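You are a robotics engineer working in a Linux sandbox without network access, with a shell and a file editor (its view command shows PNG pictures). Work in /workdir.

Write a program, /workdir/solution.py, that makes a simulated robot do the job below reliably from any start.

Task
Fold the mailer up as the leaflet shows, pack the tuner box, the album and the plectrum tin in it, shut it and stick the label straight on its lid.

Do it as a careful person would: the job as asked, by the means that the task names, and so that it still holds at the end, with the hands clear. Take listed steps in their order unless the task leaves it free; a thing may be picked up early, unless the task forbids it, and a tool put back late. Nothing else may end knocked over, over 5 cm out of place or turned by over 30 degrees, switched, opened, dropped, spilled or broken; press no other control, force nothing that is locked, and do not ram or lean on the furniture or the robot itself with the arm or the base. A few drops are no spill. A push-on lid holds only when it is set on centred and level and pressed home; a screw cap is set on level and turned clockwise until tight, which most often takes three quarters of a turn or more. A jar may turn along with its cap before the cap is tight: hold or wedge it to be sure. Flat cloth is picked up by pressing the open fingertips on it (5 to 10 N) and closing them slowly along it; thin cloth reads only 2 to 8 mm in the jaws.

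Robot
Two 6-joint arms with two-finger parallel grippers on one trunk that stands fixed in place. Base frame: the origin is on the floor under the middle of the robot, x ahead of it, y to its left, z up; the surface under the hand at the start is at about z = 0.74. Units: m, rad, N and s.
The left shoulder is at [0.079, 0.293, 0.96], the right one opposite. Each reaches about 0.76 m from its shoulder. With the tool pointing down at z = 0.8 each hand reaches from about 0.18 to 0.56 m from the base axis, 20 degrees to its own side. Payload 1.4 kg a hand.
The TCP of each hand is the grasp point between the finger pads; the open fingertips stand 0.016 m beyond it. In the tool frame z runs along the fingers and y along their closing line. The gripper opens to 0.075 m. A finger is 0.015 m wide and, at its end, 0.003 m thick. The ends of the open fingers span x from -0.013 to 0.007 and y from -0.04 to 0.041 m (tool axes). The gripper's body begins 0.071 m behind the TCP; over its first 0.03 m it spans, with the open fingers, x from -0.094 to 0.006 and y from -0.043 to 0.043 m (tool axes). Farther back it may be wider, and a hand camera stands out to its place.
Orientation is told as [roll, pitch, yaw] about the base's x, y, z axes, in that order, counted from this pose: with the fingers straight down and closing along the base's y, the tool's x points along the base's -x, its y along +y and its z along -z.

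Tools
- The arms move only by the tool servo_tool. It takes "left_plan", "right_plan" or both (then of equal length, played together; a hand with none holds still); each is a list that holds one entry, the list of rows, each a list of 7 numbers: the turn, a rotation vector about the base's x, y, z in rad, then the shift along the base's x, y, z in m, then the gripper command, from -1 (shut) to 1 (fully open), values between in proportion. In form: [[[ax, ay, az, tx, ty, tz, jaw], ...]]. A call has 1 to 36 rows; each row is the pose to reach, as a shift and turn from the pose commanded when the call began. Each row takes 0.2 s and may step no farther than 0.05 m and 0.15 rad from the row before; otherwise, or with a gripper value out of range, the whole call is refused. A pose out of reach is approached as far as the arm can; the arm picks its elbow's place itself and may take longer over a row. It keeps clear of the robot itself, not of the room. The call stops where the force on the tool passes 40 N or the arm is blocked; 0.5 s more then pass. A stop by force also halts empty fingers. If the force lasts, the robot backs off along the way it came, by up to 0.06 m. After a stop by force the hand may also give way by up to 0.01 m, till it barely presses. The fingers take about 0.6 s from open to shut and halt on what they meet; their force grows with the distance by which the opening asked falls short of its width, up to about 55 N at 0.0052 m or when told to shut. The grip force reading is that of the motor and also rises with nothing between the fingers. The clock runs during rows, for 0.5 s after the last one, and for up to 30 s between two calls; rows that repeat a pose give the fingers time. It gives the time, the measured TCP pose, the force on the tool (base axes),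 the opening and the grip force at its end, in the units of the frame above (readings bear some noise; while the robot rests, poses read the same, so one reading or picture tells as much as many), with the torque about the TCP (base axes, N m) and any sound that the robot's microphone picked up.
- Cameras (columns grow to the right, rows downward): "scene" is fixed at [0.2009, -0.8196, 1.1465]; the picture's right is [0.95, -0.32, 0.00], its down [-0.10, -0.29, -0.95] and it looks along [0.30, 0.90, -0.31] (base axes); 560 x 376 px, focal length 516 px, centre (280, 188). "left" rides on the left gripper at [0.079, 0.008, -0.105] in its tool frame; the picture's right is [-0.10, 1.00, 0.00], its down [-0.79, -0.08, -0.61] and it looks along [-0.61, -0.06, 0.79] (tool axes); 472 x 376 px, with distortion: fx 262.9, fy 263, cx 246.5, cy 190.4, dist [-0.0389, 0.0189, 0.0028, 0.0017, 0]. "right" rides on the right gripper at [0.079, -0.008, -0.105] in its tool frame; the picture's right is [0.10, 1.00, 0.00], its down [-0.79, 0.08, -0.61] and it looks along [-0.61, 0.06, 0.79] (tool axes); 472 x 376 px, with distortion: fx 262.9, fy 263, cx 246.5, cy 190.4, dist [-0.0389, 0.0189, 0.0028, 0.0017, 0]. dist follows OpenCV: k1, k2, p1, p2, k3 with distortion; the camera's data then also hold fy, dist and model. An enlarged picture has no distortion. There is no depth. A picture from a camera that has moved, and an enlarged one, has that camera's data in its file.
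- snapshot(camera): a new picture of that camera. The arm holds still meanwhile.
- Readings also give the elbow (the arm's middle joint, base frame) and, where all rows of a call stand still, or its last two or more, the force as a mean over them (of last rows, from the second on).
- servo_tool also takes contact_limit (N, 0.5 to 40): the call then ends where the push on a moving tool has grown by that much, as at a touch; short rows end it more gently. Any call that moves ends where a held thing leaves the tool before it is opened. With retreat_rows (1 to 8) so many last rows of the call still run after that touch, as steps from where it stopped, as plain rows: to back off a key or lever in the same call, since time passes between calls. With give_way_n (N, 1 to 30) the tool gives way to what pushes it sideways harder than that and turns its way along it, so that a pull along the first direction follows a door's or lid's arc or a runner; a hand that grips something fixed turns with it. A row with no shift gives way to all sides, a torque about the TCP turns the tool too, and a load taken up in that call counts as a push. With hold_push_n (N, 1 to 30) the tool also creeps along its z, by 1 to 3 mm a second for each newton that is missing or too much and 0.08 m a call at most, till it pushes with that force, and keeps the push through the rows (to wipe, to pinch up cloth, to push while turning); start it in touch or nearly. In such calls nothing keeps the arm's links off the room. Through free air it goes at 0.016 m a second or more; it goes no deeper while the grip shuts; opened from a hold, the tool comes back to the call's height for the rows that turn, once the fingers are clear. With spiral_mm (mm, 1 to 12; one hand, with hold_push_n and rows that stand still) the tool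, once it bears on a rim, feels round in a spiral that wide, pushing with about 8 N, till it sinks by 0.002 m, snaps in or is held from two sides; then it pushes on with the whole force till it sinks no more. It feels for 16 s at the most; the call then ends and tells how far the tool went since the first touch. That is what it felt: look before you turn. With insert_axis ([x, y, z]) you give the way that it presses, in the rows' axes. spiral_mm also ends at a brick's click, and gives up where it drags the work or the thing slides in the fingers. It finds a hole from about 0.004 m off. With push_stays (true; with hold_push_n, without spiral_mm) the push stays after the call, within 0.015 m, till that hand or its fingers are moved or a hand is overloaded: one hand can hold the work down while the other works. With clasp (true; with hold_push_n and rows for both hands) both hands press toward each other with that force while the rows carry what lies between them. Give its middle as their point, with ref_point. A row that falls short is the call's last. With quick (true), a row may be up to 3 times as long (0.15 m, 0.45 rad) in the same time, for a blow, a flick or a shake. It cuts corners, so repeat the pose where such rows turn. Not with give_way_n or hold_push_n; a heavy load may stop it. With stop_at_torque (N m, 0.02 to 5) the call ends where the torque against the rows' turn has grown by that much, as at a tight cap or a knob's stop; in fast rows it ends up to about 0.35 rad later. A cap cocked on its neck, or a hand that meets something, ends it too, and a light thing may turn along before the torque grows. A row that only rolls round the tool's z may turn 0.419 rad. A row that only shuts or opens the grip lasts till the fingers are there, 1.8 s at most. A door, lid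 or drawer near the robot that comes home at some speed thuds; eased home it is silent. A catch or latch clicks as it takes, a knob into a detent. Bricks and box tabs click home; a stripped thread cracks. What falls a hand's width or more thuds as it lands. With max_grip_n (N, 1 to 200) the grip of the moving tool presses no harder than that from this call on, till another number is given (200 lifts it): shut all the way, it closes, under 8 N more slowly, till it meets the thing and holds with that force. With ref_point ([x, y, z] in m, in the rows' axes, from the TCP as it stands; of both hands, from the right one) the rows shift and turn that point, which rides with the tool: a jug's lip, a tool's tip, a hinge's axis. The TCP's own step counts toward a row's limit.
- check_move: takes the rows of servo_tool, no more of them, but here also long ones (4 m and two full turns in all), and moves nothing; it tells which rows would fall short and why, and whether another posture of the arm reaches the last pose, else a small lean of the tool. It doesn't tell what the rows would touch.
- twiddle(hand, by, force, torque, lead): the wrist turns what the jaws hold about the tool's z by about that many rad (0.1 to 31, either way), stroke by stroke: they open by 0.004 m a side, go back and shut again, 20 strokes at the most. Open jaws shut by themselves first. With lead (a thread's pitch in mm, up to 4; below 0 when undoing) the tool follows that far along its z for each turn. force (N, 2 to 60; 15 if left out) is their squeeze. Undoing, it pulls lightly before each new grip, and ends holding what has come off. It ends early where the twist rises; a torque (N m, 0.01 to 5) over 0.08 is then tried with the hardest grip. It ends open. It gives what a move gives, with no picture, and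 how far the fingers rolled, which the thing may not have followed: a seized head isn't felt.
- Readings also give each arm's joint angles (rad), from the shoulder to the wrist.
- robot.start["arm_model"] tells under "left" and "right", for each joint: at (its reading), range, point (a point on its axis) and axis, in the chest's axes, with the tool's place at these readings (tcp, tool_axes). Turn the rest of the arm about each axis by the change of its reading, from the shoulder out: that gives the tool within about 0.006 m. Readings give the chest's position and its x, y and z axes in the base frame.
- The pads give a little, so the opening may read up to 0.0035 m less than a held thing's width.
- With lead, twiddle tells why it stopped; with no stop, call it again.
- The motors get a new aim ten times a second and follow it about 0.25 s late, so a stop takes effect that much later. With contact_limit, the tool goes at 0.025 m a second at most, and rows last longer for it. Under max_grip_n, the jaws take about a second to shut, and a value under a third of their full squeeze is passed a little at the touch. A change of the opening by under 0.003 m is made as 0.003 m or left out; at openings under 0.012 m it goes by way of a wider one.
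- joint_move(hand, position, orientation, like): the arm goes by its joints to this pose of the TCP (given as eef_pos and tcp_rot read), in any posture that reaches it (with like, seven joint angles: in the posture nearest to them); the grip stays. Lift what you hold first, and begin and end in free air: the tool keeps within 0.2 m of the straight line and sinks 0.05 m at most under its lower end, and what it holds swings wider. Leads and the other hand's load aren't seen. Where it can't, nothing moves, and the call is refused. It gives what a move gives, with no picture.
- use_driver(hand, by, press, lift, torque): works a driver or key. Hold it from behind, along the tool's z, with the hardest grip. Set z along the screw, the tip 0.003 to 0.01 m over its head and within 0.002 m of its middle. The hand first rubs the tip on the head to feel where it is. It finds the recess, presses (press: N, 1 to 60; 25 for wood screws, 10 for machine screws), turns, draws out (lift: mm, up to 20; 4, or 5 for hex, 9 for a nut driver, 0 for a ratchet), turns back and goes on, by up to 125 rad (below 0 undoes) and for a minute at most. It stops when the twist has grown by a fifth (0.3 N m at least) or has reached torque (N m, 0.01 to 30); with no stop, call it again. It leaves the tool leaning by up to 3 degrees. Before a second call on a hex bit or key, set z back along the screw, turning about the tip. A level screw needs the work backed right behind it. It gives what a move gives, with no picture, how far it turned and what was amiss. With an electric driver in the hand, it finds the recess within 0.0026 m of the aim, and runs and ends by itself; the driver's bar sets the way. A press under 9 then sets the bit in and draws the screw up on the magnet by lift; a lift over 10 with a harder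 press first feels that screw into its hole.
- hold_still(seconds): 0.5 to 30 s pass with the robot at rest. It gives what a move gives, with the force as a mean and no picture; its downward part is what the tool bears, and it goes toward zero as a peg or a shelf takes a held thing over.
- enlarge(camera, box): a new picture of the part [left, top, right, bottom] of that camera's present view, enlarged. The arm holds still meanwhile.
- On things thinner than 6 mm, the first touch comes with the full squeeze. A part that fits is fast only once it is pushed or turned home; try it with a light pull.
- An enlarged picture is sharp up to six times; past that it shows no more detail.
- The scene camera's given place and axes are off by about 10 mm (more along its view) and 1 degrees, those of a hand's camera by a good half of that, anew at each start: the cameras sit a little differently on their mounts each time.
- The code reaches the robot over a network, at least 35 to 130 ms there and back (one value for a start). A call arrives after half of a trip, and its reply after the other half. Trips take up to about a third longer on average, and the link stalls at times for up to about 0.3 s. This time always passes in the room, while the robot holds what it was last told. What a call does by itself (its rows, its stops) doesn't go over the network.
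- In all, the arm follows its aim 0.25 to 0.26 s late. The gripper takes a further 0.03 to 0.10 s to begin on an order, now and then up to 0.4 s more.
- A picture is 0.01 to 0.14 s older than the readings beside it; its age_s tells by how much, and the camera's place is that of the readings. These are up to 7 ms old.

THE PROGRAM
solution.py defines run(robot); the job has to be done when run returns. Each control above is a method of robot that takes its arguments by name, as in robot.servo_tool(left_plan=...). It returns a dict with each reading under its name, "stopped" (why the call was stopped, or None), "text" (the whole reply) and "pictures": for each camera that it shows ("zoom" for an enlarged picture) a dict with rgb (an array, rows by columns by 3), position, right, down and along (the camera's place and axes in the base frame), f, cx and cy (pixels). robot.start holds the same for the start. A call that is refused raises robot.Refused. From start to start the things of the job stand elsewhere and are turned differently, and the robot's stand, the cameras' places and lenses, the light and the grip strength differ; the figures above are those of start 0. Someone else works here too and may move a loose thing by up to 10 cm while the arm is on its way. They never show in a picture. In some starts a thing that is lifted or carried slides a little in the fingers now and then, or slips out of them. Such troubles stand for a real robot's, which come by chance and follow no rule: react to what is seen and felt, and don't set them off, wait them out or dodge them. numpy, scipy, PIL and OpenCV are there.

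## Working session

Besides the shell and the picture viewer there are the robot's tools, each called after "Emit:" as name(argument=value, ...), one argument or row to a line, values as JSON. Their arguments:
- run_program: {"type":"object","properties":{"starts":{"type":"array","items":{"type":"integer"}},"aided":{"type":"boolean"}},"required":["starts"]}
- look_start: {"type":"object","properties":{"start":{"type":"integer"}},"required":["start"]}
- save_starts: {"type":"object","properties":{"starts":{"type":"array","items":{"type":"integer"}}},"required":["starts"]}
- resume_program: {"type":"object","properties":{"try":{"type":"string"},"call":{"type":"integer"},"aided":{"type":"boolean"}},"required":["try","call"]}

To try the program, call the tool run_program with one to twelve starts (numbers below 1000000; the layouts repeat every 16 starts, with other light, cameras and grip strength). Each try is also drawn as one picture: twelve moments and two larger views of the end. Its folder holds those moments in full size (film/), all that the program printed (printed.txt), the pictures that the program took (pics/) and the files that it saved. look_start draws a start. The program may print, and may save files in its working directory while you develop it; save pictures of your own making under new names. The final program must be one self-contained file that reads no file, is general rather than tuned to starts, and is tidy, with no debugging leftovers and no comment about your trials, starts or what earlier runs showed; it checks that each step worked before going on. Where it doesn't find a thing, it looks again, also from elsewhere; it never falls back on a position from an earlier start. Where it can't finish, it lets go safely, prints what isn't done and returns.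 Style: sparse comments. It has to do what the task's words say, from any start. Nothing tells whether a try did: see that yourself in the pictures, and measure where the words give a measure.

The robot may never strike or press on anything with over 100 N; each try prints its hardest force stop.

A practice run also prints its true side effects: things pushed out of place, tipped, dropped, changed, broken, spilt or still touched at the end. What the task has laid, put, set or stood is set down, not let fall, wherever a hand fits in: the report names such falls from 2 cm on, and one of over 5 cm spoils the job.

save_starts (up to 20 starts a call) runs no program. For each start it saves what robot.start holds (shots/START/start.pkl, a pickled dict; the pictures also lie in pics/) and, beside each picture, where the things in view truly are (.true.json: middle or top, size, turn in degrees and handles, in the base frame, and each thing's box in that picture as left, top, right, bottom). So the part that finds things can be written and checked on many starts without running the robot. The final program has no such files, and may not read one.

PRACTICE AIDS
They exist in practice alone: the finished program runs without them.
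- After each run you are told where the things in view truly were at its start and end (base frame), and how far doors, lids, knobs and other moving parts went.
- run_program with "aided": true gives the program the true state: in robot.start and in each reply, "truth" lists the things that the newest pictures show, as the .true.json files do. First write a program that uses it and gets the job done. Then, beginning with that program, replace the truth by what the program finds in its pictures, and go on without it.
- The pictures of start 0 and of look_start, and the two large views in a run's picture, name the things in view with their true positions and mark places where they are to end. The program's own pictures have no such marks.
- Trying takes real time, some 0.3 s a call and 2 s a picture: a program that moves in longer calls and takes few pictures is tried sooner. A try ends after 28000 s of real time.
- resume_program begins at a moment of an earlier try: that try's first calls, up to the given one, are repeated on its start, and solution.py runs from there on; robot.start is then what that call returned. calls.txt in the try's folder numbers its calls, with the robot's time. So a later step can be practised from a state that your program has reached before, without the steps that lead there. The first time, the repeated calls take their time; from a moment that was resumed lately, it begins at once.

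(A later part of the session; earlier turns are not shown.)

```bash
cd /workdir; cat src/folds.py; cat src/plan.py
```

```text
NAME = {1: "l", -1: "r"}
STEADY = 12.0  # N with which the mailer is held down by its front wall


def radians(**angles):
    return {n: a * D for n, a in angles.items()}


class Folds(Hands):
    """How the hands go about each fold."""

    def prise_plan(self, arm, panel, edge, out, roll=44, lean=(0.1, 0), other=None):
        o, choices = self.way(*out), []
        pivot = app(self.frame(panel), [*edge, 0]) - 0.0705 * o
        pivot[2] = TABLE + THICK
        other = self.occupied(self.other(arm)) if other is None else other
        for s in (-1, 1):
            def aim(a, up=0.0):
                leans = [(Y * s, o * np.cos(a * D) + Z * np.sin(a * D), 30), (Z, self.way(*lean, -1), 3)]
                return Aim(pivot + up * Z, [0, -s * 0.0375, 0], leans, 0.075, -(0 if up else HOLD) * Z, self.things(), other, touch=not up)
            choices.append([aim(-2.3, 0.03), aim(-2.3), aim(roll / 2), aim(roll)])
        return self.plan(arm, choices, 4)

    def take_edge(self, plan):
        """Stands one finger beyond a flat flap's crease and squeezes the other on its edge."""
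        arm, far, offset = plan.arm, plan.aims[0].on, 0.0
        inward = unit(plan.poses[1][:3, :3] @ far * [1, 1, 0])
        for _ in range(4):
            self.land(arm, shift(self.approach(plan)[1], offset * inward))
            arm.lever = 0.4 * far
            self.move({arm: [Way(push=-HOLD * Z), Way(push=2.5 * inward - HOLD * Z)]}); mshow(self, arm, 'down')
            self.move({arm: Way(opening=0.0)}, hold=3, max_grip_n=10); mshow(self, arm, 'shut')
            if arm.width > 0.063:
                arm.rest()
                return
            offset += 0.003 if arm.width > 0.052 else -0.003
            self.leave_edge(arm)
        raise Failed("a flap's edge was not caught")

    def roll_edge(self, plan):
        """Rolls the hand about the standing finger, which lifts the edge."""
        arm, poses = plan.arm, plan.poses
        on = unit(plan.aims[0].on) * arm.width / 2
        pivot, arm.lever = app(arm.goal, on), 1.2 * on
        turns = [blend(poses[k], poses[k + 1], t)[:3, :3] for k in (1, 2) for t in (0.5, 1)]
        return [Way(pose(R, pivot - R @ on)) for R in turns]

    def leave_edge(self, arm):
        self.move({arm: Way(opening=0.075, push=NO_PUSH)}, max_grip_n=200)
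        arm.lever = np.zeros(3)
        arm.rest()
        self.move({arm: Way(shift(arm.goal, 0.03 * Z))})

    def hook(self, panel, edge, out, s, opening, keys, lean=(0.1, 0), other=NOTHING):
        """Aims for a finger that takes a raised flap by its edge and swings it up; shut fingers use their outside.

        A key is (hinge angles, how far the tip is past the edge, force along the flap, force across it, undercut)."""
        o, lean, aims = self.way(*out), self.way(*lean, -1), []
        for angles, depth, along, across, undercut in keys:
            T = self.frame(panel, **angles)
            by_tip = (o * np.cos(undercut * D) - Z * np.sin(undercut * D)) @ T[:3, :3] @ [*out, 0] < 0
            at, up = app(T, [*(np.array(edge) - depth * by_tip * np.array(out)), 0]), depth * (not by_tip)
            on = [0, s * (opening / 2 if opening else -0.003 - 0.19 * up), -up]
            tilt = (undercut + (0 if opening else 11)) * D
            leans = [(Y * s, o * np.cos(tilt) - Z * np.sin(tilt), ramp(T[2, 2], [0.3, 0.9], [8, 20])), (Z, lean, 4)]
            if not aims:
                aims = [Aim(at + 0.009 * o + up * Z, on, leans, opening, things=self.things(), other=other, touch=not up) for up in (0.035, 0)]
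            aims.append(Aim(at, on, leans, opening, T[:3, :3] @ [*(-along * np.array(out)), across], self.things([panel], **angles), other))
        return aims

    def pinch(self, panel, place, along, s, angles, opening=0.0, back=0.0, push=NO_PUSH, on=0, skip=(), firm=25, other=NOTHING, dip=0.0):
        """The aim for fingers astride a flap, pointing along it or dipping under it."""
        T = self.frame(panel, **angles)
        z = T[:3, :3] @ unit([*along, 0])
        z, normal = z * np.cos(dip) - T[:3, 2] * np.sin(dip), T[:3, 2] * np.cos(dip) + z * np.sin(dip)
        at = app(T, [*place, MID * (1 - abs(on)) - 0.02 * np.sin(dip)]) - back * z
        return Aim(at, [0, -on * s * opening / 2, 0], [(Y * s, normal, 25), (Z, z, firm)], opening, push, self.things([panel, *skip], **angles), other)

    def front_plan(self, arm, now, other=NOTHING):
        """Hooks the front wall up, takes it between the fingers and bends it over."""
        choices, v = [], 0.05 * arm.side
        for s in (-1, 1):
            keys = [(radians(front=a), ramp(a, [now, 32], [0.0625 * np.sin(now * D) + 0.001, 0.011]), ramp(a, [25, 60], [6.5, 1]), ramp(a, [now, 20], [0.5, 4.5]), 16)
                    for a in (now, now + 5, now / 2 + 18, 36, 48, 60, 74)]
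            aims = self.hook("front", (-0.129, v), (-1, 0), s, 0.04, keys, other=other)
            grasp = ("front", (-0.1, v), (1, -0.62 * arm.side), -s)
            aims.append(self.pinch(*grasp, radians(front=78), 0.04, push=self.way(1, 0, 0.15) * 4, on=1))
            aims.append(self.pinch(*grasp, radians(front=78)))
            aims += [self.pinch(*grasp, radians(front=a), push=-8 * Z) for a in (92, 110, 125, 139, 152)]
            choices.append(aims)
        return self.plan(arm, choices, 5)

    def front_ear_plan(self, arm, first=NOTHING, last=NOTHING):
        k, ear = arm.side, "fear_" + NAME[arm.side]
        grasp = (ear, (-0.099, k * 0.146), (1, 0), -k)
        now, front = self.angles[ear] / D, min(self.angles["front"] / D, 88)
        aims = [self.pinch(*grasp, {}, 0.035, back) for back in (0.05, 0.0)]
        aims += [self.pinch(*grasp, radians(**{ear: a}, front=front), other=first) for a in (now, 20, 45, 70, 92, 112, 132, 152)]
        aims.append(self.pinch(*grasp, radians(**{ear: 92}, front=front), 0.02, 0.05))
        return self.plan(arm, [aims], 1)

    def slip_under(self, under, length):
        """The aims that bring a fingertip down on the table and along it to where `under` has it."""
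        under.at[2] = TABLE
        back = -length * unit(under.leans[1][1] * [1, 1, 0])
        return [Aim(under.at + back + up * Z, under.on, under.leans, under.opening, things=self.things(), touch=not up) for up in (0.035, 0)] + [under]

    def side_grip(self, panel, k, s, angles, place, slant, opening, force=(0, 0), dip=0, on=0):
        """The aim for fingers astride a flap of the back wall or lid; force is (along the back wall, across it)."""
        push = self.frame("back", **angles)[:3, :3] @ [-force[0], 0, force[1]]
        along = (np.sin(slant * D), -k * np.cos(slant * D))
        return self.pinch(panel, (place[0], k * place[1]), along, s, angles, opening, push=push, on=on, firm=6 if opening else 20, dip=dip * D)

    def back_plan(self, arm):
        """Slides a finger under a lid wing, swings lid and back wall up, takes the wing and bends them over."""
        k, wing, choices = arm.side, "wing_" + NAME[arm.side], []
        for s in (-1, 1):
            def aim(a, place, slant, dip=0, opening=0.024, force=(0, 2.5), bent=8, on=1):
                return self.side_grip(wing, k, s, radians(back=a, lid=min(a, 2), **{wing: bent}), place, slant, opening, force, dip, on)
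            aims = self.slip_under(aim(0, (0.187, 0.107), 30, 36, 0.05, (0, 0), 0), 0.06)
            aims += [aim(*key) for key in ((14, (0.187, 0.106), 30, 28, 0.045), (23, (0.185, 0.105), 28, 18, 0.035), (35, (0.182, 0.105), 20, 10, 0.03),
                                           (48, (0.18, 0.106), 5, 3), (65, (0.178, 0.109), -18), (85, (0.176, 0.113), -32), (105, (0.176, 0.116), -32))]
            aims += [aim(105, (0.176, 0.118), -32, 0, 0.0, (4, 2.2), bent, 0) for bent in (5, -24)]
            aims += [aim(a, (0.176, 0.118), -32, 0, 0.0, (ramp(a, [105, 145], [7, 5]), ramp(a, [120, 150], [2.2, 8])), 0, 0) for a in (105, 120, 132, 142, 151)]
            aims.append(aim(90, (0.176, 0.118), -32, 0, 0.0, (0, 0), 0, 0))
            choices.append(aims)
        return self.plan(arm, choices, 4)

    def back_ear_plan(self, arm, other=NOTHING):
        """Pushes a back ear round with the shut fingertips."""
        k, ear = arm.side, "bear_" + NAME[arm.side]
        now, aims = self.angles[ear] / D, []
        for a, away, up in ((now, 0.016, 0.03), (now, 0.016, 0), (now, 0, 0), *[(a, 0, 0) for a in range(19, 160, 14) if a > now + 8]):
            angles = radians(**{ear: a})
            T = self.frame(ear, **angles)
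            n, out = T[:3, 2], k * T[:3, 1]
            lean = self.way(ramp(a, [15, 120], [0, 0.55]), -k * ramp(a, [40, 140], [0.85, 0.3]), -1)
            camera = self.way(-1, -k * ramp(a, [15, 110], [0, 1.2]))
            aims.append(Aim(app(T, [0.1, k * 0.146, -0.005 - away]) + up * unit(Z + out), leans=[(Z, lean, 6), (X, unit(camera - lean * (camera @ lean)), 3)],
                            push=n * 1.2 * (not away), things=self.things(**angles), other=other, touch=not away, room=0.008 if away else 0.025))
        return self.plan(arm, [aims], 3)

    def upright_plan(self, arm):
        """Takes a lid wing and brings the back wall upright."""
        k, wing, choices = arm.side, "wing_" + NAME[arm.side], []
        now = self.angles["back"] / D
        for s, slant in ((-1, -30), (1, -30), (-1, -55), (1, -55)):
            def aim(a, opening, back=0.0, force=0):
                place = 0.195 - back * np.sin(slant * D), 0.124 + back * np.cos(slant * D)
                return self.side_grip(wing, k, s, radians(back=a), place, slant, opening, (force, 0))
            choices.append([aim(now, 0.045, 0.06), aim(now, 0.045), aim(now, 0), aim((now + 94) / 2, 0, force=4), aim(94, 0, force=5), aim(88, 0.06), aim(88, 0.06, 0.06)])
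        return self.plan(arm, choices, 4)

    def steady_plan(self, arm, other=NOTHING):
        """Takes the front wall, stands it upright and holds the mailer down by it."""
        choices = []
        for s in (-1, 1):
            for v, slant in ((0.04, 0.6), (0.055, 0.3)):
                def aim(angles, opening=0.0, back=0.0, **more):
                    return self.pinch("front", (-0.101, v * arm.side), (1, -slant * arm.side), s, angles, opening, back, firm=12, other=other, **more)
                choices.append([aim({}, 0.04, 0.06), aim({}, 0.04), aim({}), aim(radians(front=90), push=-STEADY * Z)])
        return self.plan(arm, choices, 4)

    def side_plan(self, arm):
        """Pushes a side wall up from below, rolls its inner half over and squeezes it home between the fingers."""
        k, n, choices = arm.side, NAME[arm.side], []
        outer, top, inner = "outer_" + n, "top_" + n, "inner_" + n
        o, lean = self.way(0, k), self.way(0.2, 0, -1)

        def shape(a, b):
            bent = ramp(b, [0, 26, 113, 135, 180], [0, 13, 100, 92, 90])
            return radians(**{outer: a, top: bent, inner: b - bent})
        for s in (-1, 1):
            def aim(at, tilt, things, opening=0.0, push=NO_PUSH, face=0.003, up=0.0, touch=True):
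                leans = [(Y * s, o * np.cos(tilt * D) - Z * np.sin(tilt * D), 20), (Z, lean, 3)]
                return Aim(at, [0, -s * (opening / 2 + face + 0.19 * up), -up], leans, opening, push, things, touch=touch)

            def rest(a, b):
                return self.things([outer, top, inner, "fear_" + n, "bear_" + n], **shape(a, b))
            aims = [aim(self.spot(-0.03, k * 0.262, 0.045), 42, self.things(), touch=False)]
            aims += [aim(self.spot(-0.03, k * v, 0.008), 42, rest(0, 0)) for v in (0.254, 0.225)]
            for a, tilt, up, opening in ((12, 42, 0.018, 0), (26, 42, 0.018, 0), (42, 40, 0.018, 0), (58, 34, 0, 0), (74, 28, 0, 0.012), (89, 24, 0, 0.026)):
                T = self.frame(inner, **shape(a, 12))
                at = app(T, [ramp(a, [20, 90], [-0.03, -0.01]), k * (0.241 if up else 0.223), 0])
                aims.append(aim(at, tilt, rest(a, 12), opening, 1.6 * T[:3, 2] - ramp(a, [12, 58], [2, 0]) * k * T[:3, 1], up=up))
            for b, r, tilt, spare, force in ((26, 41, 24, 0.016, 3), (38, 36, 25, 0.016, 3), (50, 31, 27, 0.016, 4), (63, 27, 30, 0.012, 5), (76, 24, 28, 0.006, 6),
                                             (90, 23, 23, 0.003, 7), (103, 23, 19, 0.002, 7), (115, 23, 16, 0.002, 7), (119, 33, 14, 0.001, 6), (124, 44, 11, 0, 4),
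                                             (137, 44, 7, -0.001, 3), (150, 45, 3, 0, 2), (160, 45, 0, 0, 0), (180, 44, 0, -0.01, 0), (180, 50, 0, -0.01, 18)):
                at = app(self.frame(inner, **shape(90, b)), [-0.008, k * (0.178 + r / 1000), 0])
                opening = max(((self.spot(0, k * 0.1095) - at) @ o + spare) / np.cos(tilt * D), 0)
                push = -force * unit(Z + ramp(b, [26, 90], [1.2, 0]) * o)
                aims.append(aim(at, tilt, rest(90, b), opening, push, ramp(b, [76, 105, 160, 180], [0.003, 0, 0, 0.005])))
            choices.append(aims)
        return self.plan(arm, choices, 5)

    def tuck_plan(self, arm):
        """Takes the tuck flap from the side and rolls it over, with the lid leaning back."""
        k = arm.side
        grasp = ("tuck", (0.294, k * 0.068), (-0.24, -k * 0.97), -k)
        aims = [self.pinch(*grasp, {}, 0.04, back) for back in (0.06, 0.0)] + [self.pinch(*grasp, {})]
        aims += [self.pinch(*grasp, radians(tuck=a, lid=lid), firm=15) for a, lid in ((28, 0), (54, -3), (78, -8), (100, -13), (116, -18), (130, -24))]
        return self.plan(arm, [aims + [self.pinch(*grasp, radians(tuck=66, lid=-4), 0.024, back, firm=15) for back in (0, 0.06)]], 2)

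    def wing_plan(self, arm):
        """One finger pushes a lid wing round; the other passes behind the lid, and they crimp the crease."""
        k, wing, choices = arm.side, "wing_" + NAME[arm.side], []
        T = self.frame("lid")
        R = T[:3, :3]
        keys = [(0, 0.056, 0.19, -0.018, 0.05, 0), (0, 0.056, 0.141, -0.018, 0.05, 0)]
        for a in (0, 18, 36, 54, 72, 90, 108, 126):
            c, n = np.cos(a * D), np.sin(a * D)
            keys.append((a, 0.056, 0.1005 + 0.041 * c + 0.0015 * n, 0.041 * n - 0.0015 * c - 0.003 * (a < 90), ramp(a, [54, 72, 108, 126], [0.05, 0.062, 0.058, 0.044]), 3.5))
        keys += [(142, 0.06, 0.058, 0.029, 0.033, 2), (148, 0.064, 0.038, 0.029, 0.031, 0), (162, 0.064, 0.038, 0.019, 0.0205, 0), (95, 0.064, 0.15, 0.05, 0.07, 0)]
        for s in (-1, 1):
            aims = []
            for a, height, v, ahead, opening, force in keys:
                leans = [(Y * s, R[:, 2], 20), (Z, R @ [-0.57, -k * 0.82, 0], 8)]
                push = force * R @ [0, -k * np.sin(min(a, 100) * D), np.cos(min(a, 100) * D)]
                things = self.things([wing] * bool(v < 0.145) + ["lid"] * (a > 100), **radians(**{wing: a}))
                aims.append(Aim(app(T, [0.1295 + height, k * v, MID + ahead]), [0, s * opening / 2, 0], leans, opening, push, things))
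            choices.append(aims)
        return self.plan(arm, choices, 4)

    def close_plan(self, arm, other=NOTHING):
        """Rides the tuck crease down between the fingers, squeezes the tuck in behind the front wall and presses the lid home."""
        now, choices = self.angles["tuck"] / D, []
        for s in (-1, 1):
            aims = []
            for lid, tuck, r, reach, opening, tilt, down, back in (
                    (0, now, 20, 0, 36, 0, 0, 0), (0, now, 20, 0, 36, 0, 0, 0), (3, now + 3, 20, 0, 36, 0, 4, 0), (13, 78, 20, 0, 36, 0, 5.5, 0), (25, 79, 21, 0, 35, 0, 4, 0),
                    (38, 81, 24, 15, 0, 0, 3, 0), (47, 90, 30, 28, 0, 0, 3, 0.5), (54, 104, 36, 42, 0, 0, 3, 2), (60, 115, 38, 48, 0, 0, 3, 3.5),
                    (69, 113, 30, 50, 0, 0, 3, 4), (76, 108, 19, 50, 0, 0, 3, 4), (78, 100, 0, 45, 70, 12, 3, 0), (85, 95, 0, 40, 70, 8, 4, 0), (92, 88, 0, 35, 70, 5, 8, 0)):
                angles = radians(lid=lid, tuck=tuck)
                front = app(self.frame("tuck", **angles), [0.259 + r / 1000, 0, 0])
                rear = app(self.frame("lid", **angles), [0.259 - reach / 1000, 0, 0])
                across = self.way(np.cos(tilt * D), 0, np.sin(tilt * D)) if opening else unit(rear - front)
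                width = opening / 1000 or np.linalg.norm(rear - front)
                at = (front + across * width / 2 if r else rear - across * width / 2) + 0.03 * Z * (not aims)
                leans = [(Y * s, across, 25), (Z, unit(np.cross(self.way(0, 1), across) - 0.45 * self.way(0, arm.side)), 5)]
                push = self.way(1, 0) * back - down * Z
                aims.append(Aim(at, leans=leans, opening=width, push=push, things=self.things(["lid", "tuck"], **angles), other=other))
            choices.append(aims)
        return self.plan(arm, choices, 4)

    def stop_plan(self, arm, other=NOTHING):
        """Stands the fingertips on the table, close behind the back wall."""
        leans = [(Z, self.way(-0.35, -0.65 * arm.side, -0.7), 3)]
        down = Aim(self.spot(0.077, 0.02 * arm.side), leans=leans, push=-10 * Z, things=self.things(), other=other, room=0.008)
        above = Aim(down.at + self.way(0.3, 0, 1) * 0.035, leans=leans, things=self.things(), touch=False, room=0.01)
        return self.plan(arm, [[above, down]], 8)


def surface(solid, step):
    """Points on the edges and faces of a piece given by two four-cornered ends."""
    a, b = solid[:4], solid[4:]
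    spans = (a[0] - a[2], b[0] - b[2]), (a[0] - a[1], b[0] - b[1]), a - b
    i, j, k = np.meshgrid(*[np.linspace(0, 1, int(np.linalg.norm(s, axis=1).max() / step) + 2) for s in spans])
    on = (i % 1 == 0) | (j % 1 == 0) | (k % 1 == 0)
    i, j, k = i[on, None], j[on, None], k[on, None]
    ends = [(1 - i) * ((1 - j) * e[0] + j * e[1]) + i * ((1 - j) * e[2] + j * e[3]) for e in (a, b)]
    return (1 - k) * ends[0] + k * ends[1]


def panel_points(outline, step=0.011):
    rim = [a + (b - a) * t for a, b in zip(outline, np.roll(outline, -1, 0))
           for t in np.linspace(0, 1, int(np.linalg.norm(b - a) / 0.007) + 1, endpoint=False)]
    grid = np.stack(np.meshgrid(*map(np.arange, outline.min(0) + step / 2, outline.max(0), (step, step))), -1).reshape(-1, 2)
    P = np.vstack([rim, grid[inside(outline, grid)]])
    return np.c_[P, np.full(len(P), MID)]


PANEL_POINTS = {n: panel_points(p[3]) for n, p in PANELS.items()}
STAND_POINTS = surface(np.array(slab(0.11, 0.15, -0.42, 0.42, 0.835) + slab(0.11, 0.15, -0.42, 0.42, 0.895)), 0.02)
WRIST = np.array([-0.044, 0, -0.182])
NOTHING = np.zeros((0, 3))


def box_distance(P, low, high):
    d = np.maximum(np.subtract(low, P), P - high)
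    return np.linalg.norm(np.maximum(d, 0), axis=-1) + np.minimum(d.max(-1), 0)


def rod_distance(P, a, b):
    a, d = a[:, None], (b - a)[:, None]
    t = np.clip(np.sum((P - a) * d, -1) / np.sum(d * d, -1), 0, 1)
    return np.linalg.norm(P - a - t[..., None] * d, axis=-1)


def arm_distance(R, t, joints, width, points):
    """Distances of points from the hand and forearm, for a batch of postures."""
    P = (points - t[:, None]) @ R
    x, y, z = P[..., 0], np.abs(P[..., 1]) - width / 2, P[..., 2]
    cuts = np.array(FINGER[::-1]).T
    sides = np.stack([x - 0.006, 0.72 * (np.interp(z, cuts[0], cuts[1]) - x), -y, y - np.interp(z, cuts[0], cuts[2]), z, -0.085 - z], -1)
    finger = np.linalg.norm(np.maximum(sides, 0), axis=-1) + np.minimum(sides.max(-1), 0)
    half = max(0.046, width / 2 + 0.03)
    wrist = t + R @ WRIST
    return np.min([
        finger, box_distance(P, (-0.098, -half, -0.11), (0.006, half, -0.085)),
        box_distance(P, (-0.02, -0.02, -0.15), (0.11, 0.02, -0.115)),
        rod_distance(points, t + R @ [-0.05, 0, -0.125], wrist) - 0.038,
        rod_distance(points, wrist, joints[:, 3]) - 0.045, np.linalg.norm(points - joints[:, 3:4], axis=-1) - 0.06,
        rod_distance(points, joints[:, 3], joints[:, 2]) - 0.042], 0)


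def arm_points(arm, q, width):
    R, t, joints, _ = arm.chain.batch(q[None])
    T, wrist = pose(R[0], t[0]), t[0] + R[0] @ WRIST
    rods = [(app(T, [-0.05, 0, -0.125]), wrist, 0.038), (wrist, joints[0, 3], 0.045), (joints[0, 3], joints[0, 2], 0.06)]
    return np.vstack([app(T, surface(s, 0.028)) for s in hand_solids(width)]
                     + [a + (b - a) * k + r * BALL for a, b, r in rods for k in np.linspace(0, 1, int(np.linalg.norm(b - a) / 0.04) + 2)] + [joints[0, 3] + 0.06 * BALL])


class Aim:
    """What one waypoint asks: the hand's point `on` at `at`, leanings (tool axis, direction, weight) and room."""

    def __init__(self, at, on=(0, 0, 0), leans=(), opening=0.0, push=NO_PUSH, things=NOTHING, other=NOTHING,
                 firm=1.0, room=0.014, touch=True):
        self.at, self.on, self.leans, self.opening = np.array(at, float), np.array(on, float), leans, opening
        self.push, self.things, self.firm, self.room, self.touch = np.array(push, float), things, firm, room, touch
        self.robot = np.vstack([STAND_POINTS, other])
        self.robot_room = np.r_[np.full(len(STAND_POINTS), 0.025), np.full(len(other), 0.05)]
        self.corners = np.vstack(hand_solids(opening))


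def motor_angles(arm, Q, push):
    R, t, joints, axes = arm.chain.batch(Q)
    return Q - arm.zero + np.cross(axes, t[:, None] - joints) @ push / KP


def aim_errors(arm, aim, q):
    """Weighted shortfalls of one waypoint at q and at small steps from it."""
    Q = q + np.vstack([np.zeros(6), 1e-4 * np.eye(6)])
    R, t, joints, _ = arm.chain.batch(Q)
    motor = motor_angles(arm, Q, aim.push)
    out = [(t + R @ aim.on - aim.at) * aim.firm / 0.001]
    out += [(R @ a - b) * w if np.ndim(b) else ((R @ a)[:, 2:] - b) * w for a, b, w in aim.leans]
    out.append(np.maximum(np.maximum(arm.chain.lo - motor, motor - arm.chain.hi) + 0.09, 0) * 60)
    out.append(np.maximum(Q[:, 2:3] - 2.65, 0) * 15 + np.maximum(0.95 - np.minimum(Q, motor)[:, 2:3], 0) * 25)
    lowest = TABLE + (np.minimum(-0.25 * aim.corners[:, 2] - 0.006, 0.014) if aim.touch else aim.room)
    out.append(np.maximum(lowest - (aim.corners @ R[:, 2].T).T - t[:, 2:], 0) / 0.003)
    reach = np.linalg.norm(aim.things - t[0] - R[0] @ aim.on, axis=1)
    room = np.clip(0.35 * reach - 0.009, -0.008 if aim.touch else aim.room, aim.room)
    for state, points, room, scale in (((R, t, joints), aim.things, room, 0.004),
                                       (arm.chain.batch(motor)[:3], aim.robot, aim.robot_room, 0.003)):
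        short = room - arm_distance(*[s[:1] for s in state], aim.opening, points)[0]
        worst = np.argsort(-short)[:min(np.sum(short > 0), 40)]
        weight = 1 / (scale * (1 + 0.25 * np.arange(len(worst))))
        out.append((room[worst] - arm_distance(*state, aim.opening, points[worst])) * weight)
    out = np.hstack(out)
    return out[0], (out[1:] - out[0]).T / 1e-4


def solve(arm, aims, Q, smooth=2.0, rounds=25, fixed=()):
    """Joint angles that best meet a row of aims, and what they still cost."""
    n = len(aims)
    S = np.kron(np.diff(np.eye(n), axis=0), np.eye(6)) * smooth
    S = S.T @ S
    free = np.array([k not in fixed for k in range(n)])

    def weigh(Q):
        parts = [aim_errors(arm, a, q) if f else (np.zeros(6), 1e5 * np.eye(6)) for a, q, f in zip(aims, Q, free)]
        return sum(e @ e for e, _ in parts) + Q.ravel() @ S @ Q.ravel(), parts
    (cost, parts), damp = weigh(Q), 100.0
    for _ in range(rounds):
        H, g = S + damp * np.eye(6 * n), S @ Q.ravel()
        for k, (e, J) in enumerate(parts):
            H[6 * k:6 * k + 6, 6 * k:6 * k + 6] += J.T @ J
            g[6 * k:6 * k + 6] += J.T @ e
        step = np.linalg.solve(H, -g).reshape(n, 6)
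        new = Q + step / np.maximum(1, np.abs(step).max(1, keepdims=True) / 0.3)
        for _ in range(2):
            new[free] = pull_in(arm, aims, new, [(e + J @ d)[:3] for (e, J), d in zip(parts, new - Q)])[free]
        trial = weigh(new)
        if trial[0] < cost:
            done = cost - trial[0] < 0.004 * cost + 0.01 and damp < 50
            Q, (cost, parts), damp = new, trial, max(damp / 4, 0.5)
            if done:
                break
        elif damp > 2e4:
            break
        else:
            damp *= 6
    return Q, [e @ e for e, _ in parts], cost


def pull_in(arm, aims, Q, errors):
    """Takes the curvature out of a step, so that each point lies where the linear step meant it to."""
    R, t, joints, axes = arm.chain.batch(Q)
    p = t + np.einsum("kij,kj->ki", R, [a.on for a in aims])
    want = np.array([a.at + e * 0.001 / a.firm for a, e in zip(aims, errors)])
    J = np.cross(axes, p[:, None] - joints)
    return Q + (J @ np.linalg.solve(J.transpose(0, 2, 1) @ J + 1e-4 * np.eye(3), (want - p)[..., None]))[..., 0]


class Plan:
    """The cheapest of several ways (lists of aims) to do one thing."""

    def __init__(self, arm, choices, seeds=((0, -1.3), (0, 0), (0, 1.3)), smooth=2.0):
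        self.arm, starts = arm, []
        for k, aims in enumerate(choices):
            bare = [Aim(a.at, a.on, a.leans, a.opening, a.push, firm=a.firm) for a in aims]
            d = aims[0].at - arm.chain.point[0]
            for swing, roll in seeds:
                Q = [np.array([-arm.side * np.arctan2(d[1], d[0]), 0.4, 1.5, 1.0, np.pi / 2 + swing, roll])]
                for a in bare:
                    Q.append(solve(arm, [a], Q[-1][None], rounds=12)[0][0])
                Q = np.array(Q[1:])
                if all(j != k or np.abs(Q - P).max() > 0.25 for _, j, P in starts):
                    Q, _, cost = solve(arm, aims, Q, smooth, 6)
                    starts.append((cost, k, Q))
        ends = [(solve(arm, choices[k], Q, smooth), k) for _, k, Q in sorted(starts, key=lambda s: s[0])[:3]]
        (self.Q, self.costs, self.cost), self.choice = min(ends, key=lambda e: e[0][2])
        self.aims = choices[self.choice]
        self.poses = [arm.chain.fk(q) for q in self.Q]

    def swept(self, which=slice(None)):
        """The points that this arm's motors are told to pass."""
        return np.vstack([arm_points(self.arm, motor_angles(self.arm, q[None], a.push)[0], a.opening)
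                          for q, a in zip(self.Q[which], self.aims[which])])


def clearance(arm, Q, width, points):
    return arm_distance(*arm.chain.batch(Q)[:3], width, points).min(1) if len(points) else np.ones(len(Q))


def between(Q, n):
    return np.vstack([np.linspace(a, b, n, endpoint=False) for a, b in zip(Q, Q[1:])] + [Q[-1]])


def route(arm, q0, q1, opening, things, other, room=0.025):
    """Postures that lead from q0 to q1 clear of everything, and the least room they leave."""
    A, B = arm.chain.fk(q0)[:3, 3], arm.chain.fk(q1)[:3, 3]
    n = int(np.clip(max(np.linalg.norm(B - A) / 0.03, np.abs(q1 - q0).max() / 0.2), 3, 12)) + 2
    t = np.linspace(0, 1, n)[:, None]
    ends = clearance(arm, np.array([q0, q1]), opening, things)
    best = (-np.inf, None)
    for bulge in ([0, 0, 0.02], [0, 0, 0.08], [-0.06, 0, 0.08], [-0.03, 0.1 * arm.side, 0.08], [0, 0, 0.16]):
        P = A + t * (B - A) + np.sqrt(np.abs(np.sin(np.pi * t))) * bulge
        Q = q0 + t * (q1 - q0)
        Q[1:-1] = [arm.chain.ik(pose(arm.chain.fk(q)[:3, :3], p), q, 0.1)[0] for q, p in zip(Q[1:-1], P[1:-1])]
        aims = [Aim(p, opening=opening, things=things, other=other, firm=0.02, room=room, touch=False) for p in P]
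        Q = solve(arm, aims, Q, 6.0, 12, (0, n - 1))[0]
        fine = between(Q, 3)
        least = min(clearance(arm, fine, opening, things).min() - min(ends.min(), 0.012) + 0.012,
                    clearance(arm, fine[2:-2], opening, aims[0].robot).min() + 0.002)
        best = max(best, (least, Q), key=lambda b: b[0])
        if least > 0.009:
            break
    return best[1], best[0]
```

```bash
cd /workdir; cat src/dev.py src/fit.py; cat exp/e41.py exp/e42.py exp/e43.py exp/e44.py; cat dry.py
```

```text
import pickle, base64, zlib, copy
np.set_printoptions(suppress=True,linewidth=200)
_f=[]
def log(*a):
    if not _f: _f.append(open('log.txt','w'))
    _f[0].write(' '.join(map(str,a))+'\n'); _f[0].flush()
SHORT={'front wall':'front','back wall':'back','lid':'lid','tuck flap':'tuck'}
for _s in ('left','right'):
    for _a,_b in (('outer wall','outer'),('wall top','top'),('inner wall','inner'),('front ear','fear'),('back ear','bear'),('lid wing','wing'),('wing','wing')):
        SHORT[_s+' '+_a]=_b+'_'+_s[0]
def tangles(truth):
    d={SHORT.get(t['name'][7:],t['name'][7:]):t['now'] for t in truth or [] if 'now' in t}; n={t['name']:t for t in truth or []}
    if 'back' not in d and 'lid' in d and 'mailer' in n:
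        p=app(inv(truthM(truth)),n['mailer lid']['centre']); d['back']=round(np.arctan2(p[2]-MID,p[0]-0.0665)/D-d['lid']*0.507,1)
    return d
def truthM(t):
    t={x['name']:x for x in t}; m=t['mailer']
    return pose(rv(Z*(m['yaw']+90)*D),[*m['centre'][:2],0.74])
class Tap:
    def __init__(s,robot,n=0): s.r=robot; s.n=n; s.start=robot.start; s.Refused=robot.Refused; s.truth=robot.start.get('truth'); s.b=None; s.keep=True; s.time=0
    def __getattr__(s,k):
        f=getattr(s.r,k)
        def g(**kw):
            r=f(**kw); s.n+=1
            s.truth=r.get('truth',s.truth); s.time=r.get('time_s',s.time)
            if r.get('stopped'): log('  !! call',s.n,'stopped:',str(r['stopped'])[:150])
            for l in r['text'].split('\n'):
                if any(w in l.lower() for w in('sound','heard','click','thud','out of reach')) and k!='check_move': log('  !! call',s.n,l[:200])
            if r.get('pictures') and s.keep and k in('snapshot','enlarge'):
                pickle.dump(dict(n=s.n,kw=kw,pic=next(iter(r['pictures'].values())),truth=r.get('truth'),state=state_of(s.b) if s.b else None),open('shot%04d.pkl'%s.n,'wb'))
            return r
        return g
def plain(o):
    if isinstance(o,View): return ('View',{k:(v.name if k=='arm' and v else v) for k,v in o.__dict__.items() if k not in('rgb','im','yellow','blocked')})
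    if isinstance(o,dict) and any(isinstance(v,View) for v in o.values()): return ('Views',{k:plain(v)[1] for k,v in o.items()})
    if isinstance(o,dict) and any(isinstance(v,Block) for v in o.values()): return ('Blocks',{k:v.__dict__ for k,v in o.items()})
    return o
def state_of(b):
    d={k:plain(v) for k,v in b.__dict__.items() if k not in('robot','arms','left','right','reply','sights')}
    d['reply']={k:v for k,v in b.reply.items() if k not in('pictures','truth')}
    d['arms']={h:dict(a.__dict__,chain=a.chain.__dict__) for h,a in b.arms.items()}
    d['n']=getattr(b.robot,'n',0)
    return copy.deepcopy(d)
def restore(d,robot=None,cls=None):
    cls=cls or globals().get('Job',World)
    b=cls.__new__(cls); b.clicks=0; b.__dict__.update(d); b.arms={}
    for h,x in d['arms'].items():
        a=Arm.__new__(Arm); a.lever=np.zeros(3); a.__dict__.update(x); a.chain=Chain.__new__(Chain); a.chain.__dict__.update(x['chain']); b.arms[h]=a
    b.left,b.right=b.arms['left'],b.arms['right']
    for k,v in d.items():
        if isinstance(v,tuple) and v and isinstance(v[0],str) and v[0]=='View':
            w=View.__new__(View); w.__dict__.update(v[1]); w.arm=b.arms.get(w.arm); setattr(b,k,w)
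        if isinstance(v,tuple) and v and isinstance(v[0],str) and v[0]=='Views':
            o={}
            for n,x in v[1].items():
                w=o[n]=View.__new__(View); w.__dict__.update(x); w.arm=b.arms.get(w.arm)
            setattr(b,k,o)
        if isinstance(v,tuple) and v and isinstance(v[0],str) and v[0]=='Blocks': setattr(b,k,{n:Block(**x) for n,x in v[1].items()})
    for n in PANELS: b.angles.setdefault(n,0.0)
    if robot is not None: b.robot=Tap(robot,d['n']); b.robot.b=b
    return b
def begin(robot):
    if 'STATE' in globals(): return restore(pickle.loads(zlib.decompress(base64.b64decode(STATE))),robot)
    t=Tap(robot); t.b=globals().get('Job',World)(t); return t.b
def save(b,name):
    pickle.dump(state_of(b),open(name+'.state','wb')); log('== saved',name,'call',b.robot.n,'t',b.robot.time)
def tshow(b,tag=''):
    t=b.robot.truth or []
    log('   ',b.robot.n,tag,changed(b),*[(x['centre'],x['yaw'],x['tilt']) for x in t if x['name']=='mailer'])
_last={}
def changed(b):
    t=tangles(b.robot.truth); d={k:v for k,v in t.items() if abs(v-_last.get(k,0))>0.9}; _last.update(d); return d
def mshow(b,a,tag=''):
    M=b.M; f=lambda T:(app(inv(M),T[:3,3])*1000).round(1)
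    log(b.robot.n,tag,a.name[0],'goal',f(a.goal),'at',f(a.at),'rot',(M[:3,:3].T@logr(a.at[:3,:3]@a.goal[:3,:3].T)/D).round(1),'F',(M[:3,:3].T@a.force).round(1),'w',a.width,changed(b))
def zoom(b,P,w=0.2,tag=''):
    v=b.zoom('scene',[app(b.M,P)],w/3); tshow(b,tag); return v

def gauge(b,truth=None):
    """ties truth to the robot's frame"""
    b.G=b.M@inv(truthM(truth or b.robot.truth)); cheat(b,b.robot.start.get('truth') or []); cheat(b)
def cheat(b,truth=None):
    truth=b.robot.truth if truth is None else truth
    for t in truth:
        T=b.G@pose(rv(Z*t.get('yaw',0)*D),[*t.get('centre',[0,0])[:2],TABLE])
        if t['name']=='mailer': b.M=b.G@truthM(truth)
        if t['name'] in('tuner box','album','plectrum tin'): b.items[t['name']]=Block(T,t['size'])
        if t['name']=='label' and not len(b.fixed):
            if (T[0,1]<0): T=T@pose(rv(Z*np.pi),[0,0,0])
            b.fixed=np.vstack([Block(T@pose(np.eye(3),[0,0.026,0]),[0.12,0.118,0.075]).points(),Block(T@pose(np.eye(3),[0,0,0.073]),[0.076,0.114,0.002]).points()]); b.label=T
    b.angles.update({k:v*D for k,v in tangles(truth).items()})
def peek(b,P=(0.02,0,0.07),w=0.75,tag=''):
    zoom(b,P,w,tag); cheat(b)

_send=Body.send; _t=[]
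def _traced(b,rows,**o):
    r=_send(b,rows,**o)
    if not _t: _t.append(open('trace.txt','w'))
    if b.M is not None:
        f=lambda T:(app(inv(b.M),T[:3,3])*1000).round(1); g=lambda v:(b.M[:3,:3].T@v).round(1)
        for h in rows:
            a=b.arms[h]; print(b.robot.n,h[0],'goal',f(a.goal),'at',f(a.at),'cmd',f(a.cmd),'push',g(a.push),'F',g(a.force),'w',a.width,'q',(a.q/D).round(1),{k:v for k,v in tangles(b.robot.truth).items() if abs(v)>0.7},file=_t[0],flush=True)
    return r
Body.send=_traced

def steps(b,p,keys,tag,**o):
    for k in keys:
        ok=b.follow(p,k if isinstance(k,(list,range)) else [k],**o); mshow(b,p.arm,(tag,k))
        if not ok: raise Failed(tag)

_look=World.look; _seen={}
_pic=World.picture
def _picture(b,*a):
    v=_pic(b,*a); t=b.robot.truth if hasattr(b.robot,'n') else None
    if t: _seen.update(tangles(t)); _seen.update({'M':truthM(t)} if any(x['name']=='mailer' for x in t) else {})
    return v
World.picture=_picture
def _logged_look(b,*a,**k):
    _seen.clear(); M0=b.M; f=_look(b,*a,**k); e=''
    if 'M' in _seen and hasattr(b,'G'):
        T=b.G@_seen['M']; e=((f.M-T)[:2,3]*1000).round(1),round(logr(f.M[:3,:3]@T[:3,:3].T)[2]/D,1)
    log('  look',b.robot.n,len(f.views),'share %.2f'%f.share,'moved',(app(inv(M0),f.M[:3,3])[:2]*1000).round(),round(logr(f.M[:3,:3]@M0[:3,:3].T)[2]/D,1),'err',*e,
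        ' '.join('%s %d/%s(%.1f)'%(n,round(a/D),_seen.get(n),f.support[n]) for n,a in f.angles.items() if n in k or abs(a/D-_seen.get(n,a/D))>4))
    return f
World.look=_logged_look

def tcheck(b):
    """own estimates against the truth, in mm and degrees"""
    T={t['name']:t for t in (b.robot.start.get('truth') or [])}; T.update({t['name']:t for t in b.robot.truth or []}); o=[]
    for n,P in [(n,i.T) for n,i in b.items.items()]+[('label',b.label)]:
        if n in T and P is not None:
            t=b.G@pose(rv(Z*(T[n]['yaw']+90*(n=='label'))*D),T[n]['centre']); o.append('%s %s %.0f'%(n[:5],((P-t)[:2,3]*1000).round(),((yaw_of(P)-yaw_of(t))/D+90)%180-90))
    log('  check',*o)
def where(M): return '(%.3f %.3f %.0f)'%(M[0,3],M[1,3],yaw_of(M)/D)


def on_table(M, x):
    """M shifted along the base's x and y and turned about its own middle."""
    return pose(rv(Z * x[2]) @ M[:3, :3], M[:3, 3] + [x[0], x[1], 0])


class Fit:
    """The mailer's place and hinge angles, fitted to several pictures at once."""

    def __init__(self, views, M, angles):
        self.views, self.M, self.angles = views, M, dict(angles)
        self.M0, self.angles0 = M, dict(angles)
        self.errors = np.zeros((len(views), 6))  # of each camera's place
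        self.votes = []
        for v in views:
            card, table = card_mask(v)
            votes = (1.4 * card - 0.6 * table - 0.4) * (v.blocked == 0)
            w, h = v.size // 2
            scale = np.linalg.norm(v.T[:3, 3] - M[:3, 3]) / v.f[0] / 0.005
            self.votes.append(cv2.resize(votes[:2 * h, :2 * w], (w, h), interpolation=cv2.INTER_AREA) * (2 * scale) ** 2)

    def camera(self, k):
        """From the base frame to that of a camera."""
        T, e = self.views[k].T, self.errors[k]
        return inv(pose(rv(e[3:]) @ T[:3, :3], T[:3, 3] + e[:3]))

    def cover(self, F):
        return sum(votes[silhouette(v, self.camera(k) @ F, 2) > 0].sum() for k, (v, votes) in enumerate(zip(self.views, self.votes)))

    def hits(self, F, which=None, reach=2.5):
        """For each edge point that should show: its panel and whether it does."""
        found = []
        for k, v in enumerate(self.views):
            panel, _, px, normal = visible_edges(v, self.camera(k) @ F, which)
            seen, ok = find_steps(v, px, normal, reach)
            found.append(np.c_[panel, ok & (np.linalg.norm(seen - px, axis=1) < reach - 0.3)])
        return np.vstack(found).T

    def search_place(self, step):
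        P = frames(np.eye(4), self.angles)
        moves = [np.multiply(m, [1, 1, 6]) for m in np.array(list(np.ndindex(3, 3, 3))) - 1 if 0 < np.abs(m).sum() < 3]
        best = self.cover(self.M @ P)
        while step > 0.002:
            score, M = max(((self.cover(M @ P), M) for M in (on_table(self.M, step * m) for m in moves)), key=lambda c: c[0])
            if score > best:
                best, self.M = score, M
            else:
                step /= 2

    def search_round(self):
        """A coarse search, for a mailer that has been moved far."""
        P = frames(np.eye(4), self.angles)
        places = [on_table(self.M, np.subtract(m, (4, 4, 3)) * [0.035, 0.035, 0.2]) for m in np.ndindex(9, 9, 7)]
        self.M = self.M0 = max(places, key=lambda M: self.cover(M @ P))

    def search_angle(self, name, low, high):
        which, scores = CARRIES[NAMES.index(name)], []
        trials = np.arange(low, high + 1, 3) * D
        for a in trials:
            F = frames(self.M, {**self.angles, name: a})
            scores.append(0.3 * self.cover(F) + np.sum(self.hits(F, which, 3.5)[1] - 0.35) - 3 * abs(a - self.angles0[name]))
        self.angles[name] = self.angles0[name] = trials[np.argmax(np.convolve(np.pad(scores, 1, "edge"), [1, 2, 1], "valid"))]

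    def refine(self, reaches, loose, place=0.03):
        """Least squares on the edges; loose gives the doubt in each angle."""
        n, views = len(NAMES), self.views
        doubts = [([0.003] * 3 + [0.006] * 3) if v.arm else ([0.001] * 3 + [0.001] * 3) for v in views]
        sigma = np.r_[place, place, 8 * place, [loose.get(m, 1.5 * D) for m in NAMES], np.ravel(doubts)]
        for reach in reaches:
            F = frames(self.M, self.angles)
            hinges = each(F, np.array([p[1] for p in PANELS.values()]))
            axes = np.einsum("nij,nj->ni", F[:, :3, :3], [p[2] for p in PANELS.values()])
            axes[0] = 0
            rows, misses = [], []
            for k, v in enumerate(views):
                C = self.camera(k)
                panel, at, px, normal = visible_edges(v, C @ F)
                seen, ok = find_steps(v, px, normal, reach)
                panel, P, px, seen, normal = panel[ok], each(F[panel[ok]], at[ok]), px[ok], seen[ok], normal[ok]
                g = np.stack([np.sum((v.project(app(C, P + 1e-5 * e)) - px) * normal, 1) / 1e-5 for e in (X, Y, Z)], 1)
                J = np.zeros((len(P), len(sigma)))
                J[:, :2], J[:, 2] = g[:, :2], np.cross(P - self.M[:3, 3], g)[:, 2]
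                J[:, 3:3 + n] = np.sum(np.cross(axes, P[:, None] - hinges) * g[:, None], 2) * CARRIES.T[panel]
                J[:, 3 + n + 6 * k:9 + n + 6 * k] = -np.c_[g, np.cross(P - v.T[:3, 3], g)]
                rows.append(J)
                misses.append(np.sum((seen - px) * normal, 1))
            J, miss = np.vstack(rows), np.concatenate(misses)
            E = self.M[:3, :3] @ self.M0[:3, :3].T
            x = np.r_[(self.M - self.M0)[:2, 3], np.arctan2(E[1, 0], E[0, 0]), [self.angles[m] - self.angles0[m] for m in NAMES], self.errors.ravel()]
            dx = np.zeros(len(x))
            for scale in (reach, reach / 2, reach / 4, reach / 4):
                w = 1 / (1 + ((miss - J @ dx) / scale) ** 2) ** 2 / (4 + (reach / 3) ** 2)
                H = J.T @ (J * w[:, None]) + np.diag(sigma ** -2.0)
                dx = np.linalg.solve(H, J.T @ (w * miss) - x / sigma ** 2)
            self.M, self.errors = on_table(self.M, dx), self.errors + dx[3 + n:].reshape(-1, 6)
            self.angles = {m: self.angles[m] + d for m, d in zip(NAMES, dx[3:])}
        self.doubt = dict(zip(NAMES, np.sqrt(np.diag(np.linalg.inv(H)))[3:]))
        panel, ok = self.hits(frames(self.M, self.angles))
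        self.share = ok.sum() / (len(ok) + 10)
        self.support = {m: ok[panel == k].sum() / (np.sum(panel == k) + 3) for k, m in enumerate(NAMES)}

    def run(self, ranges, step=0.016):
        """ranges gives the least and greatest angle (degrees) of the hinges that may have moved."""
        loose = {m: 6 * D for m in ranges}
        for reaches in ((14, 9, 6, 4), (6, 4, 3, 3)):
            if step:
                self.search_place(step)
            for m in sorted(ranges, key=NAMES.index):
                self.search_angle(m, *ranges[m])
            if step:
                self.search_place(step / 2)
            self.refine(reaches, loose)
            step = 0
        return self
def run(robot):
    b=begin(robot); L,R=b.left,b.right
    F=b.label@pose(rv(Z*np.pi/2),[0,0,0.075])
    def aim(x,z,p,op):
        Rr=F[:3,:3]@rv(Y*p*D)
        return Aim(app(F,[-0.045+x,0,z]),leans=[(-Y,Rr[:,2],25),(Z,Rr[:,0],15)],opening=op)
    p=b.plan(R,[[aim(-0.04,0.01,35,0.026),aim(0,0,35,0.026),aim(0,0,35,0),aim(0.008,0.02,35,0),aim(0.02,0.05,35,0),aim(0.035,0.08,35,0),aim(0.035,0.12,35,0),aim(0.0,0.12,10,0),aim(0.0,0.12,50,0)]],2); log(np.round(p.costs))
    b.travel(R,p.Q[0],0.026); b.settle(R); b.picture('right')
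    def lab(): return [(t['centre'],t['yaw'],t['tilt'],t['foot_top_z']) for t in b.robot.truth if t['name']=='label']
    for k in range(1,9):
        b.follow(p,[k],0.004); 
        if k==1: b.settle(R)
        if k==2: b.move({R:Way()},hold=3)
        b.zoom('scene',[app(F,[0,0,0.04])],0.09); log(k,(app(inv(F),R.at[:3,3])*1000).round(1),R.width,R.force,lab())
        if k in(2,6): b.picture('right')
        if k==6: save(b,'held')
ROOT=pose(np.c_[Z,-X,-Y],[0,0,0])
def lay_plan(b,arm,root,sag,spot=(0.002,-0.02),pitches=(25,35,45,55)):
    far,free,choices=b.spot(spot[0]+LABEL[0]/2,spot[1],0.0655),LABEL[0]-NIP,[]
    u,v=b.way(1,0),b.way(0,1)
    for p in np.array(pitches)*D:
        def aim(tip,part=1.0,up=0.0):
            reach,drop=np.array(bent(free,p,tip))*part+[free*(1-part),0]
            leans=[(root[:3,1],v,60),(root[:3,0],u*np.cos(p)-Z*np.sin(p),12),(root[:3,0],u,1.5)]
            return Aim(far-reach*u+(drop+up+0.002*(1-part))*Z,root[:3,3],leans,things=b.things())
        hang=p+sag
        choices.append([aim(hang,up=0.025),aim(hang),aim(p*0.7),aim(p*0.35),aim(0),aim(0,0.5),aim(0,0)])
    return b.plan(arm,choices,2)
def watch(b,arm,point,way,distance=0.25,opening=0.075):
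    camera=nudge(b.lenses[arm.name].on_hand,arm.mount)
    ray=camera[:3,:3]@unit([0,-0.25,1])
    aim=Aim(point,camera[:3,3]+distance*ray,[(ray,way,6)],opening,things=b.things(),other=b.occupied(b.other(arm)),firm=0.1,room=0.04,touch=False)
    p=b.plan(arm,[[aim]],1); log('watch',p.cost,p.poses[0][:3,:3]@ray,way)
    b.travel(arm,p.Q[0],opening)
def run(robot):
    b=begin(robot); L,R=b.left,b.right
    def lab():
        for t in b.robot.truth:
            if t['name']=='label':
                T=truthM(b.robot.truth) if any(x['name']=='mailer' for x in b.robot.truth) else None
                log('   label',{k:v for k,v in t.items() if k not in('name','box','size')}, T is not None and ((app(inv(T),t['centre'])*1000).round(1), round(np.arctan2(T[1,0],T[0,0])/D,1)))
    watch(b,L,b.spot(0.02,-0.02,0.1),b.way(-0.45,-0.55,-0.7))
    root,sag=ROOT,0.15
    for k in range(2):
        pts=[b.spot(u,v,z) for u in(-.07,.07) for v in(-.11,.11) for z in (0,0.17)]
        views=[b.zoom(c,pts,0.01) for c in('left','scene')]; lab()
        fit=Fit(views,b.M,b.angles); fit.refine((14,9,5,3,3),{},0.015); log(fit.share,(fit.M-b.M)[:3,3]*1000,fit.errors*1000)
        b.M=fit.M
        for j,v in enumerate(views): v.T=inv(fit.camera(j))
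        for vs in(views[:1],views):
            x,share=fit_rim(vs,[v.im[...,2] for v in vs],lambda x:app(R.at@nudge(root,x),hanging(x[6]+sag)),[.008,.005,.003,.04,.1,.08,.15])
            T=inv(b.M)@R.at@nudge(root,x); P=app(T,hanging(x[6]+sag))
            log(x[:3]*1000,x[3:]/D,share,'across',(T[:3,1]/D).round(1),'mid',(P.mean(0)*1000).round(1),'low',P[:,2].min())
        root,sag=nudge(root,x),sag+x[6]
        p=lay_plan(b,R,root,sag,pitches=[45]); log(np.round(p.costs),p.choice)
        b.follow(p,[0]); b.settle(R)
    save(b,'aimed')
    for k in range(1,7):
        b.move({R:Way(p.poses[k],speed=0.003)}); b.settle(R,tries=1); mshow(b,R,k); b.zoom('scene',[b.spot(0,-0.02,0.08)],0.09); lab()
        if k in(2,4,6): b.picture('left')
    save(b,'laid')
def dab_plan(b,arm,u,v,opening,force,other=NOTHING,lean=(0.1,-0.2)):
    choices=[]
    for s in(-1,1):
        leans=[(Z,b.way(*lean,-1),2),(Y*s,b.way(0,1),20 if opening else 0)]
        down=Aim(b.spot(u,v,0.0655),leans=leans,opening=opening,push=-force*Z,things=b.things(['lid','tuck']),other=other)
        choices.append([Aim(down.at+0.025*Z,leans=leans,opening=opening,other=other),down])
    return b.plan(arm,choices,8)
def run(robot):
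    b=begin(robot); L,R=b.left,b.right
    def lab():
        b.zoom('scene',[b.spot(0,-0.02,0.08)],0.09)
        for t in b.robot.truth:
            if t['name']=='label':
                T=truthM(b.robot.truth) if any(x['name']=='mailer' for x in b.robot.truth) else None
                log('   label',{k:v for k,v in t.items() if k not in('name','box','size')}, T is not None and ((app(inv(T),t['centre'])*1000).round(1), round(np.arctan2(T[1,0],T[0,0])/D,1)))
    b.move({R:Way(pose(R.goal[:3,:3],b.spot(-0.036,-0.0216,0.085)))}); mshow(b,R)
    p=dab_plan(b,L,0.012,-0.015,0,10,b.occupied(R),(-0.3,-0.5)); log(p.costs)
    b.travel(L,p.Q[0],0); b.land(L,p.poses[1]); b.move({L:Way(push=-10*Z)}); mshow(b,L); lab()
    u=b.way(1,0)
    b.move({R:Way(opening=0.016)},hold=2); mshow(b,R,'open'); lab()
    T=R.goal
    for d,h in((0.006,0.003),(0.012,0.006),(0.02,0.008),(0.03,0.008),(0.045,0.005),(0.06,-0.02)):
        b.move({R:Way(shift(T,-d*u-h*Z),speed=0.003)}); mshow(b,R,d); lab()
    b.lift_off(L,p.poses[0]); lab()
    save(b,'released')
def run(robot):
    b=begin(robot); L,R=b.left,b.right
    b.survey(); b.G=b.M@inv(truthM(robot.start['truth'])); save(b,'survey')
    b.overview(); tcheck(b)
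    b.stations=b.best_station(b.edge),b.best_station(b.edge-0.05); log(where(b.M),*map(where,b.stations))
    im=np.dstack([b.bare*200]*3).astype(np.uint8)
    for M,c in zip((b.M,*b.stations),((0,160,255),(255,0,0),(0,0,255))):
        for P in flat_outlines(M): cv2.polylines(im,[cells(P)],True,c,1,shift=4)
    cv2.imwrite('map.png',im[::-1,::-1]); save(b,'overview')
    b.clear_way(b.stations); save(b,'cleared')
    b.drag_to(b.stations[0]); log(where(b.M)); save(b,'station'); tcheck(b)
"""dry.py exp.py state : runs the program with a perfect, blind robot"""
exec(open('/workdir/lib.py').read())
class Fake:
    n=0; time=0; truth=[]; start={}
    class Refused(Exception): pass
    def hold_still(s,**k): return {}
    def check_move(s,**k): return {'text':''}
TRACK=[]
def _fsend(b,rows,**o):
    for h,p in rows.items():
        a=b.arms[h]; a.cmd=a.reported=p[-1][0]; a.q=a.q_goal; a.at=a.goal; a.width=max(p[-1][1],getattr(b,'fake_width',0.0025)); a.force=-a.push
    b.robot.time+=0.2*len(p)+0.7; b.clicks+=1
    TRACK.append((b.left.q,b.left.width,b.right.q,b.right.width,b.M,dict(b.angles)))
    return True
Body.send=_fsend
class FakeFit:
    share=0.8; support=dict.fromkeys(NAMES,0.8); doubt=dict.fromkeys(NAMES,0.01)
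World.look=lambda b,*a,**k:FakeFit
Hands.sight=lambda b,arm:b.M
def zoom(*a,**k): pass
def tshow(*a,**k): pass
def mshow(*a,**k): pass
def save(*a,**k): pass
_log=log
def log(*a):
    if a and str(a[0])=='   travel' and a[3]>0.008: return
    _log(*a)
if __name__=='__main__':
    exec(open(sys.argv[1]).read())
    def begin(robot):
        b=restore(pickle.load(open(sys.argv[2],'rb'))); b.robot=robot; return b
    t=time.time(); r=Fake(); run(r); print('dry ok: cpu %.0f s, robot %.0f s'%(time.time()-t,r.time))
```

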